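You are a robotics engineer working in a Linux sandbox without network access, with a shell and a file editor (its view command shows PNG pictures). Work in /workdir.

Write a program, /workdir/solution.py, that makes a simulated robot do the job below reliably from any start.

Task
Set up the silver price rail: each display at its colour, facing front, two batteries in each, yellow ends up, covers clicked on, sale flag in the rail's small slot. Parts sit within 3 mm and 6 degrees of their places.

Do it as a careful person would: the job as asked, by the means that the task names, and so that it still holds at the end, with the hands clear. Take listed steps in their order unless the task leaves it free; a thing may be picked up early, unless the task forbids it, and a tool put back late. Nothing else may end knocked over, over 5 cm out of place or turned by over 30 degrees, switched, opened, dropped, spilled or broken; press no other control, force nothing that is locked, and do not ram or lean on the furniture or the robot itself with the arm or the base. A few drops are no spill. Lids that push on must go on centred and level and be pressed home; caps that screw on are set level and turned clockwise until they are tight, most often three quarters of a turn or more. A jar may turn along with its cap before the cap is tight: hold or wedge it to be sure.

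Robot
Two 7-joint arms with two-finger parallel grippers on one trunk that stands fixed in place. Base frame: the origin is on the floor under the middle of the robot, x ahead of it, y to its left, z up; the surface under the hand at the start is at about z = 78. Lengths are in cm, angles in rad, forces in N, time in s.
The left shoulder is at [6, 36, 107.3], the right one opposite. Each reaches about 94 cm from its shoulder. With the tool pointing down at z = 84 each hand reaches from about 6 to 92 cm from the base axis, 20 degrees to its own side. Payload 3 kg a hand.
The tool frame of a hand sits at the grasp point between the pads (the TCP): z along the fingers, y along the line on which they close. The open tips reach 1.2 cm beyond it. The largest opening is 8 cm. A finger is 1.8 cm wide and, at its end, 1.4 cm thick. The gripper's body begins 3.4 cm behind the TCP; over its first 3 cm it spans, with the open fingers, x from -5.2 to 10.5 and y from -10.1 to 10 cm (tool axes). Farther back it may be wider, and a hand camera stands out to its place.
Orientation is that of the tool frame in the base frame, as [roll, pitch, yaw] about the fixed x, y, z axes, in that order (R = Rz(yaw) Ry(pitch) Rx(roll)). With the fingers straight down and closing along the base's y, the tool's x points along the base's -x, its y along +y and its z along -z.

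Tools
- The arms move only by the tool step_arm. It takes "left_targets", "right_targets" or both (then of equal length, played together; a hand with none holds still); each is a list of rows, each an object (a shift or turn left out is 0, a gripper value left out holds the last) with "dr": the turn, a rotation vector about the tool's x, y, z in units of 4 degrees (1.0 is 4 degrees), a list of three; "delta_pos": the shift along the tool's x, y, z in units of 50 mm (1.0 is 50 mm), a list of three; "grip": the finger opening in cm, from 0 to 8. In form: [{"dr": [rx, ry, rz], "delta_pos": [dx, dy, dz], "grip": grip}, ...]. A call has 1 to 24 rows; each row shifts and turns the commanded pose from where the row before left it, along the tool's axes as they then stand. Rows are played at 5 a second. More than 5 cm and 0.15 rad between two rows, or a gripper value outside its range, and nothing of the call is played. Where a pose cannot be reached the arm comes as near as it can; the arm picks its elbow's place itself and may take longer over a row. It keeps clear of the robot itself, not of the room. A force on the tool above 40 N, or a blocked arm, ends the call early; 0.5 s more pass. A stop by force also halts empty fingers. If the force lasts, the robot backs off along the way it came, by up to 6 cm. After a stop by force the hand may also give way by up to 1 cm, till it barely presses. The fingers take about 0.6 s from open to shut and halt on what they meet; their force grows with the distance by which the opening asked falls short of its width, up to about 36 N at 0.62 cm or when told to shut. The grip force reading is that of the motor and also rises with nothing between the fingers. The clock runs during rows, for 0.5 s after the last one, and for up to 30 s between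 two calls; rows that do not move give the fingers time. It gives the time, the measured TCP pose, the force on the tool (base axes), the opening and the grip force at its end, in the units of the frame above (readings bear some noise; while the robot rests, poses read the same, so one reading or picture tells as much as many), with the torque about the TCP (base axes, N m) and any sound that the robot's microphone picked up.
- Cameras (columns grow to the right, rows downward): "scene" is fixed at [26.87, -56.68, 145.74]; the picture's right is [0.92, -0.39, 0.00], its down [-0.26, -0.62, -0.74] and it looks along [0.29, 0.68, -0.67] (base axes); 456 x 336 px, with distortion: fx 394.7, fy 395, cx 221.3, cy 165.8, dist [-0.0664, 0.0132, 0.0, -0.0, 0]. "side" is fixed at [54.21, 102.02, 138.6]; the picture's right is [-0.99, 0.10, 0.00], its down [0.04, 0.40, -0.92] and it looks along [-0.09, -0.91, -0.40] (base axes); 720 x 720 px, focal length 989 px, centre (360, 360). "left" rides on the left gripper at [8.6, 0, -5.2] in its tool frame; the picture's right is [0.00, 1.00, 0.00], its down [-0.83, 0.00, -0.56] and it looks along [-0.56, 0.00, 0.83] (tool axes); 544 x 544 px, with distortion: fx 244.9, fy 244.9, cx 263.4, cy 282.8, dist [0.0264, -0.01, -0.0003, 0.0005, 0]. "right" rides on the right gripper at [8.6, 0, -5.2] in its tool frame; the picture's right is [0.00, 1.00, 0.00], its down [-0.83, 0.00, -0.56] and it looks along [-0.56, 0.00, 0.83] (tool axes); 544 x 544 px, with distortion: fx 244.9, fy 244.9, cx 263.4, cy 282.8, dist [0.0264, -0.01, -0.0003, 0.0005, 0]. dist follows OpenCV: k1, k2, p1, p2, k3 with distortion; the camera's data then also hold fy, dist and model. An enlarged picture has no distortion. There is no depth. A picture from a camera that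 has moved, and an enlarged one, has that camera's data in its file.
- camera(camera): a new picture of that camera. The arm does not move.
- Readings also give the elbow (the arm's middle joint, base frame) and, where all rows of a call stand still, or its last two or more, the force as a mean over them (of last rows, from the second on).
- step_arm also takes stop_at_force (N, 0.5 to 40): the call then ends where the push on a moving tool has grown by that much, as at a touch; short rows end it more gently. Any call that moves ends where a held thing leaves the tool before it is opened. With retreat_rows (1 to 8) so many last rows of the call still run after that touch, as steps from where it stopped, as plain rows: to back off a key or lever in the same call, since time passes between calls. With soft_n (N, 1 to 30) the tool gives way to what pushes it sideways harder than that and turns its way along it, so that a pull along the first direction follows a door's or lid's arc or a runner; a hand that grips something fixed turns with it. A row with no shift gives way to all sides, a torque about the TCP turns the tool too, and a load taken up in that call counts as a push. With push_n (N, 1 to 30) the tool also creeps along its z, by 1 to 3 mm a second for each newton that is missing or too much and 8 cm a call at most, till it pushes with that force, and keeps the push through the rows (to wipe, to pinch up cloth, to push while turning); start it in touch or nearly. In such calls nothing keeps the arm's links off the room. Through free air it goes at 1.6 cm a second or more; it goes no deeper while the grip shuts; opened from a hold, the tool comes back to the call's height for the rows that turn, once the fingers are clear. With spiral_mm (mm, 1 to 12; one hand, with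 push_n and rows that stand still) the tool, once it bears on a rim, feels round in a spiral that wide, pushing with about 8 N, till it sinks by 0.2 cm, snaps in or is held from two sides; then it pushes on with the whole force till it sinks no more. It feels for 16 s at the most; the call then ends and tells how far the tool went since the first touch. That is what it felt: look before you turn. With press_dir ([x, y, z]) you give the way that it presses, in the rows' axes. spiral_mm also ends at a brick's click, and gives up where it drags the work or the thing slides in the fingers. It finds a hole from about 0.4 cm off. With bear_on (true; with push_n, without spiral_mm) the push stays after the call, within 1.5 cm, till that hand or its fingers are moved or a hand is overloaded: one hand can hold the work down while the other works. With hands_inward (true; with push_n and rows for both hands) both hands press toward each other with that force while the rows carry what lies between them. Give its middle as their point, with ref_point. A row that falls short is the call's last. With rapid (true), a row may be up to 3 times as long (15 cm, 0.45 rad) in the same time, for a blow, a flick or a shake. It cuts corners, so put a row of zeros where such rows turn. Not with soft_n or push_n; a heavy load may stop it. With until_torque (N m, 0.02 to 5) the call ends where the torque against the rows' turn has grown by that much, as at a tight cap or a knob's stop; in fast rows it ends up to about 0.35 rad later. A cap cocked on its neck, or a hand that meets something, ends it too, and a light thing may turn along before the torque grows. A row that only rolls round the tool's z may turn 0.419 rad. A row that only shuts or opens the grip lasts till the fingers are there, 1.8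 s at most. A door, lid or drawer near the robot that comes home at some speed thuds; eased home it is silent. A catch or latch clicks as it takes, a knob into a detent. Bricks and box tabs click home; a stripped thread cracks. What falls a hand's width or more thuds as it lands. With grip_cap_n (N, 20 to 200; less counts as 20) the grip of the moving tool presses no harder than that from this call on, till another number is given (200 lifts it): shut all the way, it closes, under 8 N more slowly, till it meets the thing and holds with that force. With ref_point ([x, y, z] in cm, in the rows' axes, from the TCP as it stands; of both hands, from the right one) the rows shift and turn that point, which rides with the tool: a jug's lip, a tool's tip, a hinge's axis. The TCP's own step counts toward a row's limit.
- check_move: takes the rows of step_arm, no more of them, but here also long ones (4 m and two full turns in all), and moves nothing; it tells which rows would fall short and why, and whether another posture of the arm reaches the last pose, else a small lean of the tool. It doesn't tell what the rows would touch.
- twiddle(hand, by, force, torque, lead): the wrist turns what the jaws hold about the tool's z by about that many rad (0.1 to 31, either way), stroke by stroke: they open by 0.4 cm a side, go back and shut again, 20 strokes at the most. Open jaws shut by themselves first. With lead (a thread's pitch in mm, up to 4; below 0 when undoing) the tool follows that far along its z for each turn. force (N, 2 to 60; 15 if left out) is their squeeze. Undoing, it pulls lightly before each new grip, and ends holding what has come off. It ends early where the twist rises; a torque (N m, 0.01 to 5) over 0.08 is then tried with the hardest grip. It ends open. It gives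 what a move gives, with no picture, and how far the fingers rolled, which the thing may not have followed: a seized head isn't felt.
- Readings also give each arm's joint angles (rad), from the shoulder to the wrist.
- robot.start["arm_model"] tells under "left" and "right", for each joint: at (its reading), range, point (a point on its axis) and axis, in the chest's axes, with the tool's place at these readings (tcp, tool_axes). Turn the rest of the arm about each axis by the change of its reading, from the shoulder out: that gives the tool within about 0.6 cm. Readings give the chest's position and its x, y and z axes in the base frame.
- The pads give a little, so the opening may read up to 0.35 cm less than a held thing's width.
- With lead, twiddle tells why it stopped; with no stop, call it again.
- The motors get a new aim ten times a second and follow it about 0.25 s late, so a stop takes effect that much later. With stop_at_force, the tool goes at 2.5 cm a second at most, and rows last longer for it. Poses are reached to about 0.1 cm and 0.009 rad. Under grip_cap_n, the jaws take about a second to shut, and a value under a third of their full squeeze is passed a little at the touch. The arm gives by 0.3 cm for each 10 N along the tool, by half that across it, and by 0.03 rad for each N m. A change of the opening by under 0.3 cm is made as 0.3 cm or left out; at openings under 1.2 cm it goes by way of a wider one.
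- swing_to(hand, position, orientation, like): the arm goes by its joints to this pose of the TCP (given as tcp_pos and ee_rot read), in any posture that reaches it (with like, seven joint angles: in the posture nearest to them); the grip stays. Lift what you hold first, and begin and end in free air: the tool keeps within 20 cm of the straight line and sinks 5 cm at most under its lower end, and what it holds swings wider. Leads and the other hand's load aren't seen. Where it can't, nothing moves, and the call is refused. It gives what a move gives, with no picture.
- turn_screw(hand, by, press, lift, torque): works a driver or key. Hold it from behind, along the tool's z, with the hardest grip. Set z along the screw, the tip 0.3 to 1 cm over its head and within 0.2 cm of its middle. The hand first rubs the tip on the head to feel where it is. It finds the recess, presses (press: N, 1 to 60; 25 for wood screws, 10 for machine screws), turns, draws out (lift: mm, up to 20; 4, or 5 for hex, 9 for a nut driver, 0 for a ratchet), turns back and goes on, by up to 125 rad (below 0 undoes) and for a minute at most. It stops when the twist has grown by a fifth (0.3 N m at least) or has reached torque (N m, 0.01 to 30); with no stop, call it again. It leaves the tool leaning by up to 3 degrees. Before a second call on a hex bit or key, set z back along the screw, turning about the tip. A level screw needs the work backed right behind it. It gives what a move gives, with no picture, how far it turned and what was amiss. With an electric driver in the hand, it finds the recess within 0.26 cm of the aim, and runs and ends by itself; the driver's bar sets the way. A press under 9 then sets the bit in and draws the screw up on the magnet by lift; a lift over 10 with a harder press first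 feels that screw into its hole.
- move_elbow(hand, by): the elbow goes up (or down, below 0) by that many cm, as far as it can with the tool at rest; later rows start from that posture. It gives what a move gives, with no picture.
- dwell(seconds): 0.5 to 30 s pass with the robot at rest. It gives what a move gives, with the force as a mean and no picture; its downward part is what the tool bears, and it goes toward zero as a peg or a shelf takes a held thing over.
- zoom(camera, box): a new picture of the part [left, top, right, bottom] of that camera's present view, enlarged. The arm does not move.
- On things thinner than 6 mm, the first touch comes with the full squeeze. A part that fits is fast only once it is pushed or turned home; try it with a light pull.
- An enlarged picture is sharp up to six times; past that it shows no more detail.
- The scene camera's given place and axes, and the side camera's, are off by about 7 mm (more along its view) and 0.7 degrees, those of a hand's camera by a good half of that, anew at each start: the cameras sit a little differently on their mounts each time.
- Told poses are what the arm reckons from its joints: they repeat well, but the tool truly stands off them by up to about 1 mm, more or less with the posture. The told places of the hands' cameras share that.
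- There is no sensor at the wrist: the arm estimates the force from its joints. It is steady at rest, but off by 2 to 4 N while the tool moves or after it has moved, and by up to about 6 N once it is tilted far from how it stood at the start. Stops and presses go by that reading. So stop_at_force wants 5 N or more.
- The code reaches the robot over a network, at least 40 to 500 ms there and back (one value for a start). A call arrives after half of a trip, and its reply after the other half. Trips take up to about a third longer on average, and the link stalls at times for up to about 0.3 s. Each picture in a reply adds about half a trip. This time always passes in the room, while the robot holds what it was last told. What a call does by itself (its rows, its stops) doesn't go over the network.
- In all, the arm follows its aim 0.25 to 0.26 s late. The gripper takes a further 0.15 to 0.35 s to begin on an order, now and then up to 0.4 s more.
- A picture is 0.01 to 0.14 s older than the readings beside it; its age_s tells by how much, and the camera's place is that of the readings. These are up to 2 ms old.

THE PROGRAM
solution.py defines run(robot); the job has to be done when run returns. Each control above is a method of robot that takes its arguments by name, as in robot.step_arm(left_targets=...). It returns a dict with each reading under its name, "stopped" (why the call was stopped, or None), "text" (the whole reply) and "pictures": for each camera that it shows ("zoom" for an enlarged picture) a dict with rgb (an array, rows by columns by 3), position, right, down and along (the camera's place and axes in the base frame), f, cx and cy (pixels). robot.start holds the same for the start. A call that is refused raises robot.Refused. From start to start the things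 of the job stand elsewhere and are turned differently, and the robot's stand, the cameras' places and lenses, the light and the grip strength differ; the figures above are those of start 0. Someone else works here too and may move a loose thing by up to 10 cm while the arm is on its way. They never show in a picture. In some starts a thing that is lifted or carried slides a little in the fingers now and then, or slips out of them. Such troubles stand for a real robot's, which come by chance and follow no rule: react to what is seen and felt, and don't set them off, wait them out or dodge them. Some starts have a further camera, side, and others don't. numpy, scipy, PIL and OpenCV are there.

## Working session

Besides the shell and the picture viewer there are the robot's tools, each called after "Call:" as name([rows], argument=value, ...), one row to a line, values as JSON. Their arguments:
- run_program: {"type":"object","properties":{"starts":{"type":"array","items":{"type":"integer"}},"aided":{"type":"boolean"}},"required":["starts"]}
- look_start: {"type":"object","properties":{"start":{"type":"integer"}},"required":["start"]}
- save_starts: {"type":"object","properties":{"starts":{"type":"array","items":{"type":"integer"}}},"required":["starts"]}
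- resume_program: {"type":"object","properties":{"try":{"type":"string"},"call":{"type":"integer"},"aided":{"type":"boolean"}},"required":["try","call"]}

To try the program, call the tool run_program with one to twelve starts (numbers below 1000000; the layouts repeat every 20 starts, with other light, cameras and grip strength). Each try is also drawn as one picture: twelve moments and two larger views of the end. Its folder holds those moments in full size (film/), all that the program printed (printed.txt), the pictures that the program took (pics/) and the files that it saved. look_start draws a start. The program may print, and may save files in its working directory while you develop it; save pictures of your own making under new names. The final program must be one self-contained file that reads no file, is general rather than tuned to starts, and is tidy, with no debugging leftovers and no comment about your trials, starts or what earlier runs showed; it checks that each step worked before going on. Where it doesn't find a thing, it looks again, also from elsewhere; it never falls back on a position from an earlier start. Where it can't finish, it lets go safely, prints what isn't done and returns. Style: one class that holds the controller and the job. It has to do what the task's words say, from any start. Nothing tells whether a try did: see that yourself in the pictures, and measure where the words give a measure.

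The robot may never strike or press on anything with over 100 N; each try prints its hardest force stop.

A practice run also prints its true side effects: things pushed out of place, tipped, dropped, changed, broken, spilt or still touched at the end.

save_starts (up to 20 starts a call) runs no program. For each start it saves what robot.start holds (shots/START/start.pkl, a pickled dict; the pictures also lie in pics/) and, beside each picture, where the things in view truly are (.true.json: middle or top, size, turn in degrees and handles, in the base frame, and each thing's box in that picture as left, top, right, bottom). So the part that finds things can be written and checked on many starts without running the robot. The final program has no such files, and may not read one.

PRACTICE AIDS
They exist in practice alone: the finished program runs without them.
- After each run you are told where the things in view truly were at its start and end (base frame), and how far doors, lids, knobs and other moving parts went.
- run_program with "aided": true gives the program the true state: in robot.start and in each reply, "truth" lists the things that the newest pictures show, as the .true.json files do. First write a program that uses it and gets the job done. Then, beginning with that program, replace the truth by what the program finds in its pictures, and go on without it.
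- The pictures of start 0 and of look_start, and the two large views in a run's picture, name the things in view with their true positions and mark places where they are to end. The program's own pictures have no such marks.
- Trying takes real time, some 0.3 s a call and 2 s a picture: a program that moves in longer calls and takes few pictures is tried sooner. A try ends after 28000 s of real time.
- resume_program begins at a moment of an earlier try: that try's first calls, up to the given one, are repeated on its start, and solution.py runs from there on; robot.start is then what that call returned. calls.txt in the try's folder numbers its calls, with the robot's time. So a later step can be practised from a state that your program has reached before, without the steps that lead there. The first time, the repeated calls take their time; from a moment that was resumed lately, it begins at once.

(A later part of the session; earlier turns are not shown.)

View /tmp/b.png

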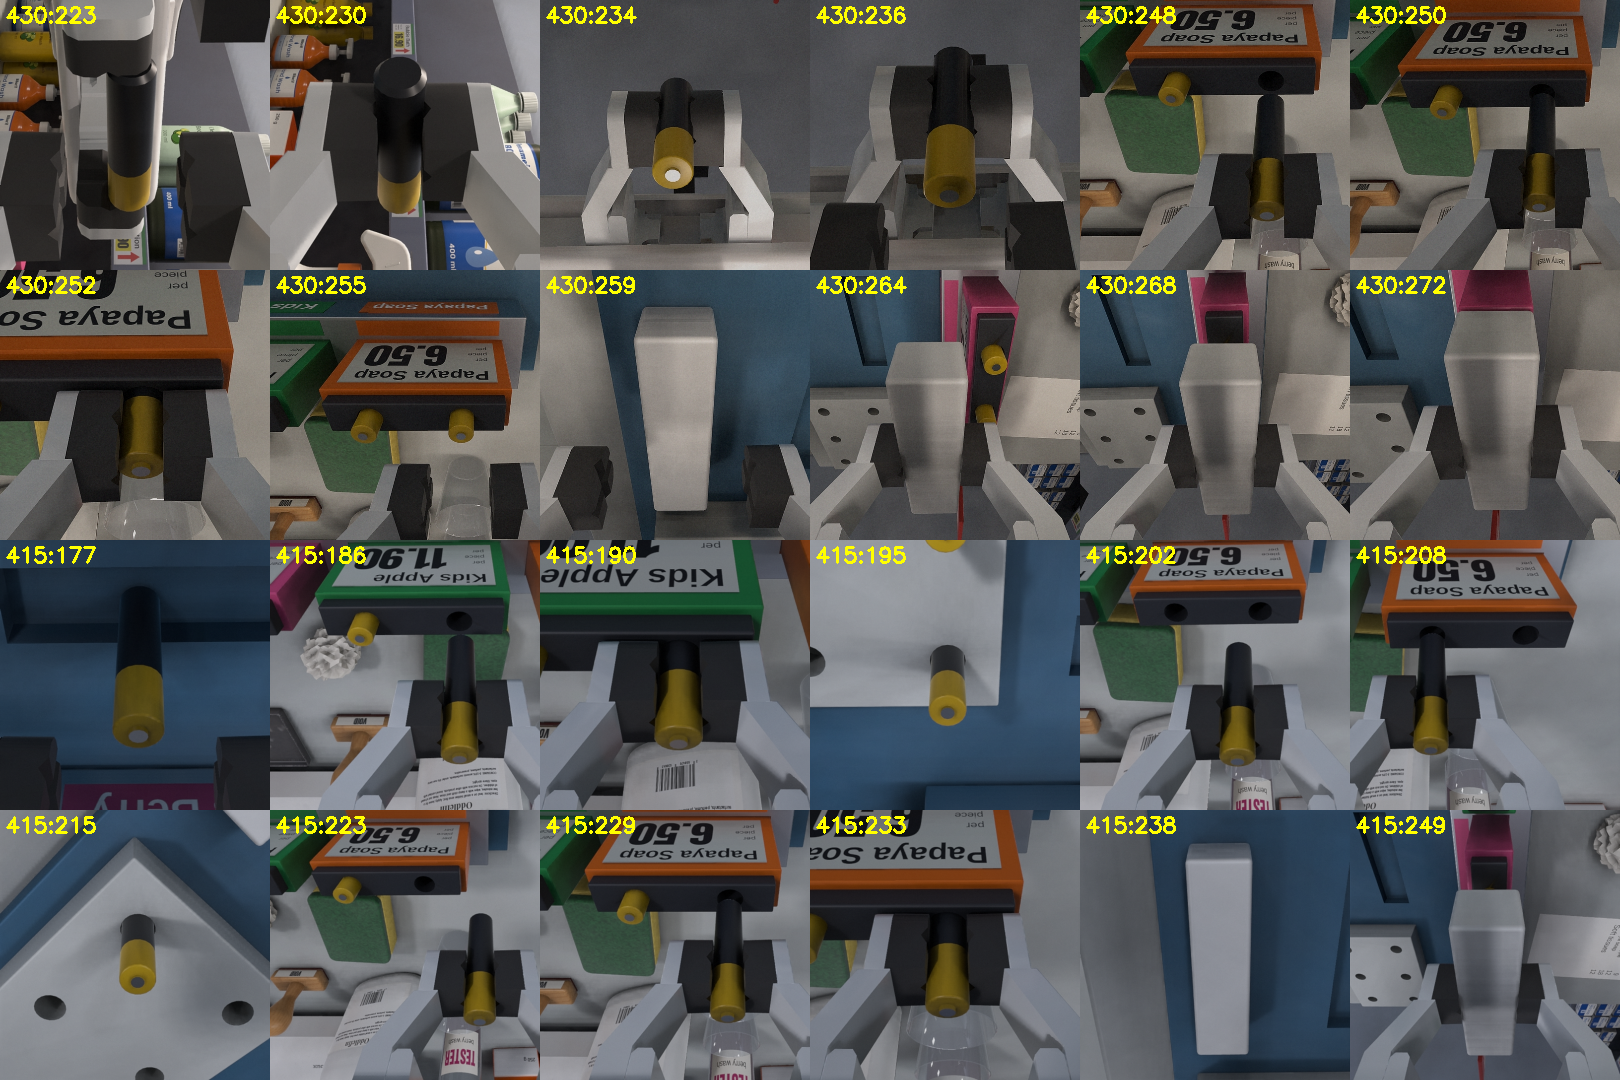

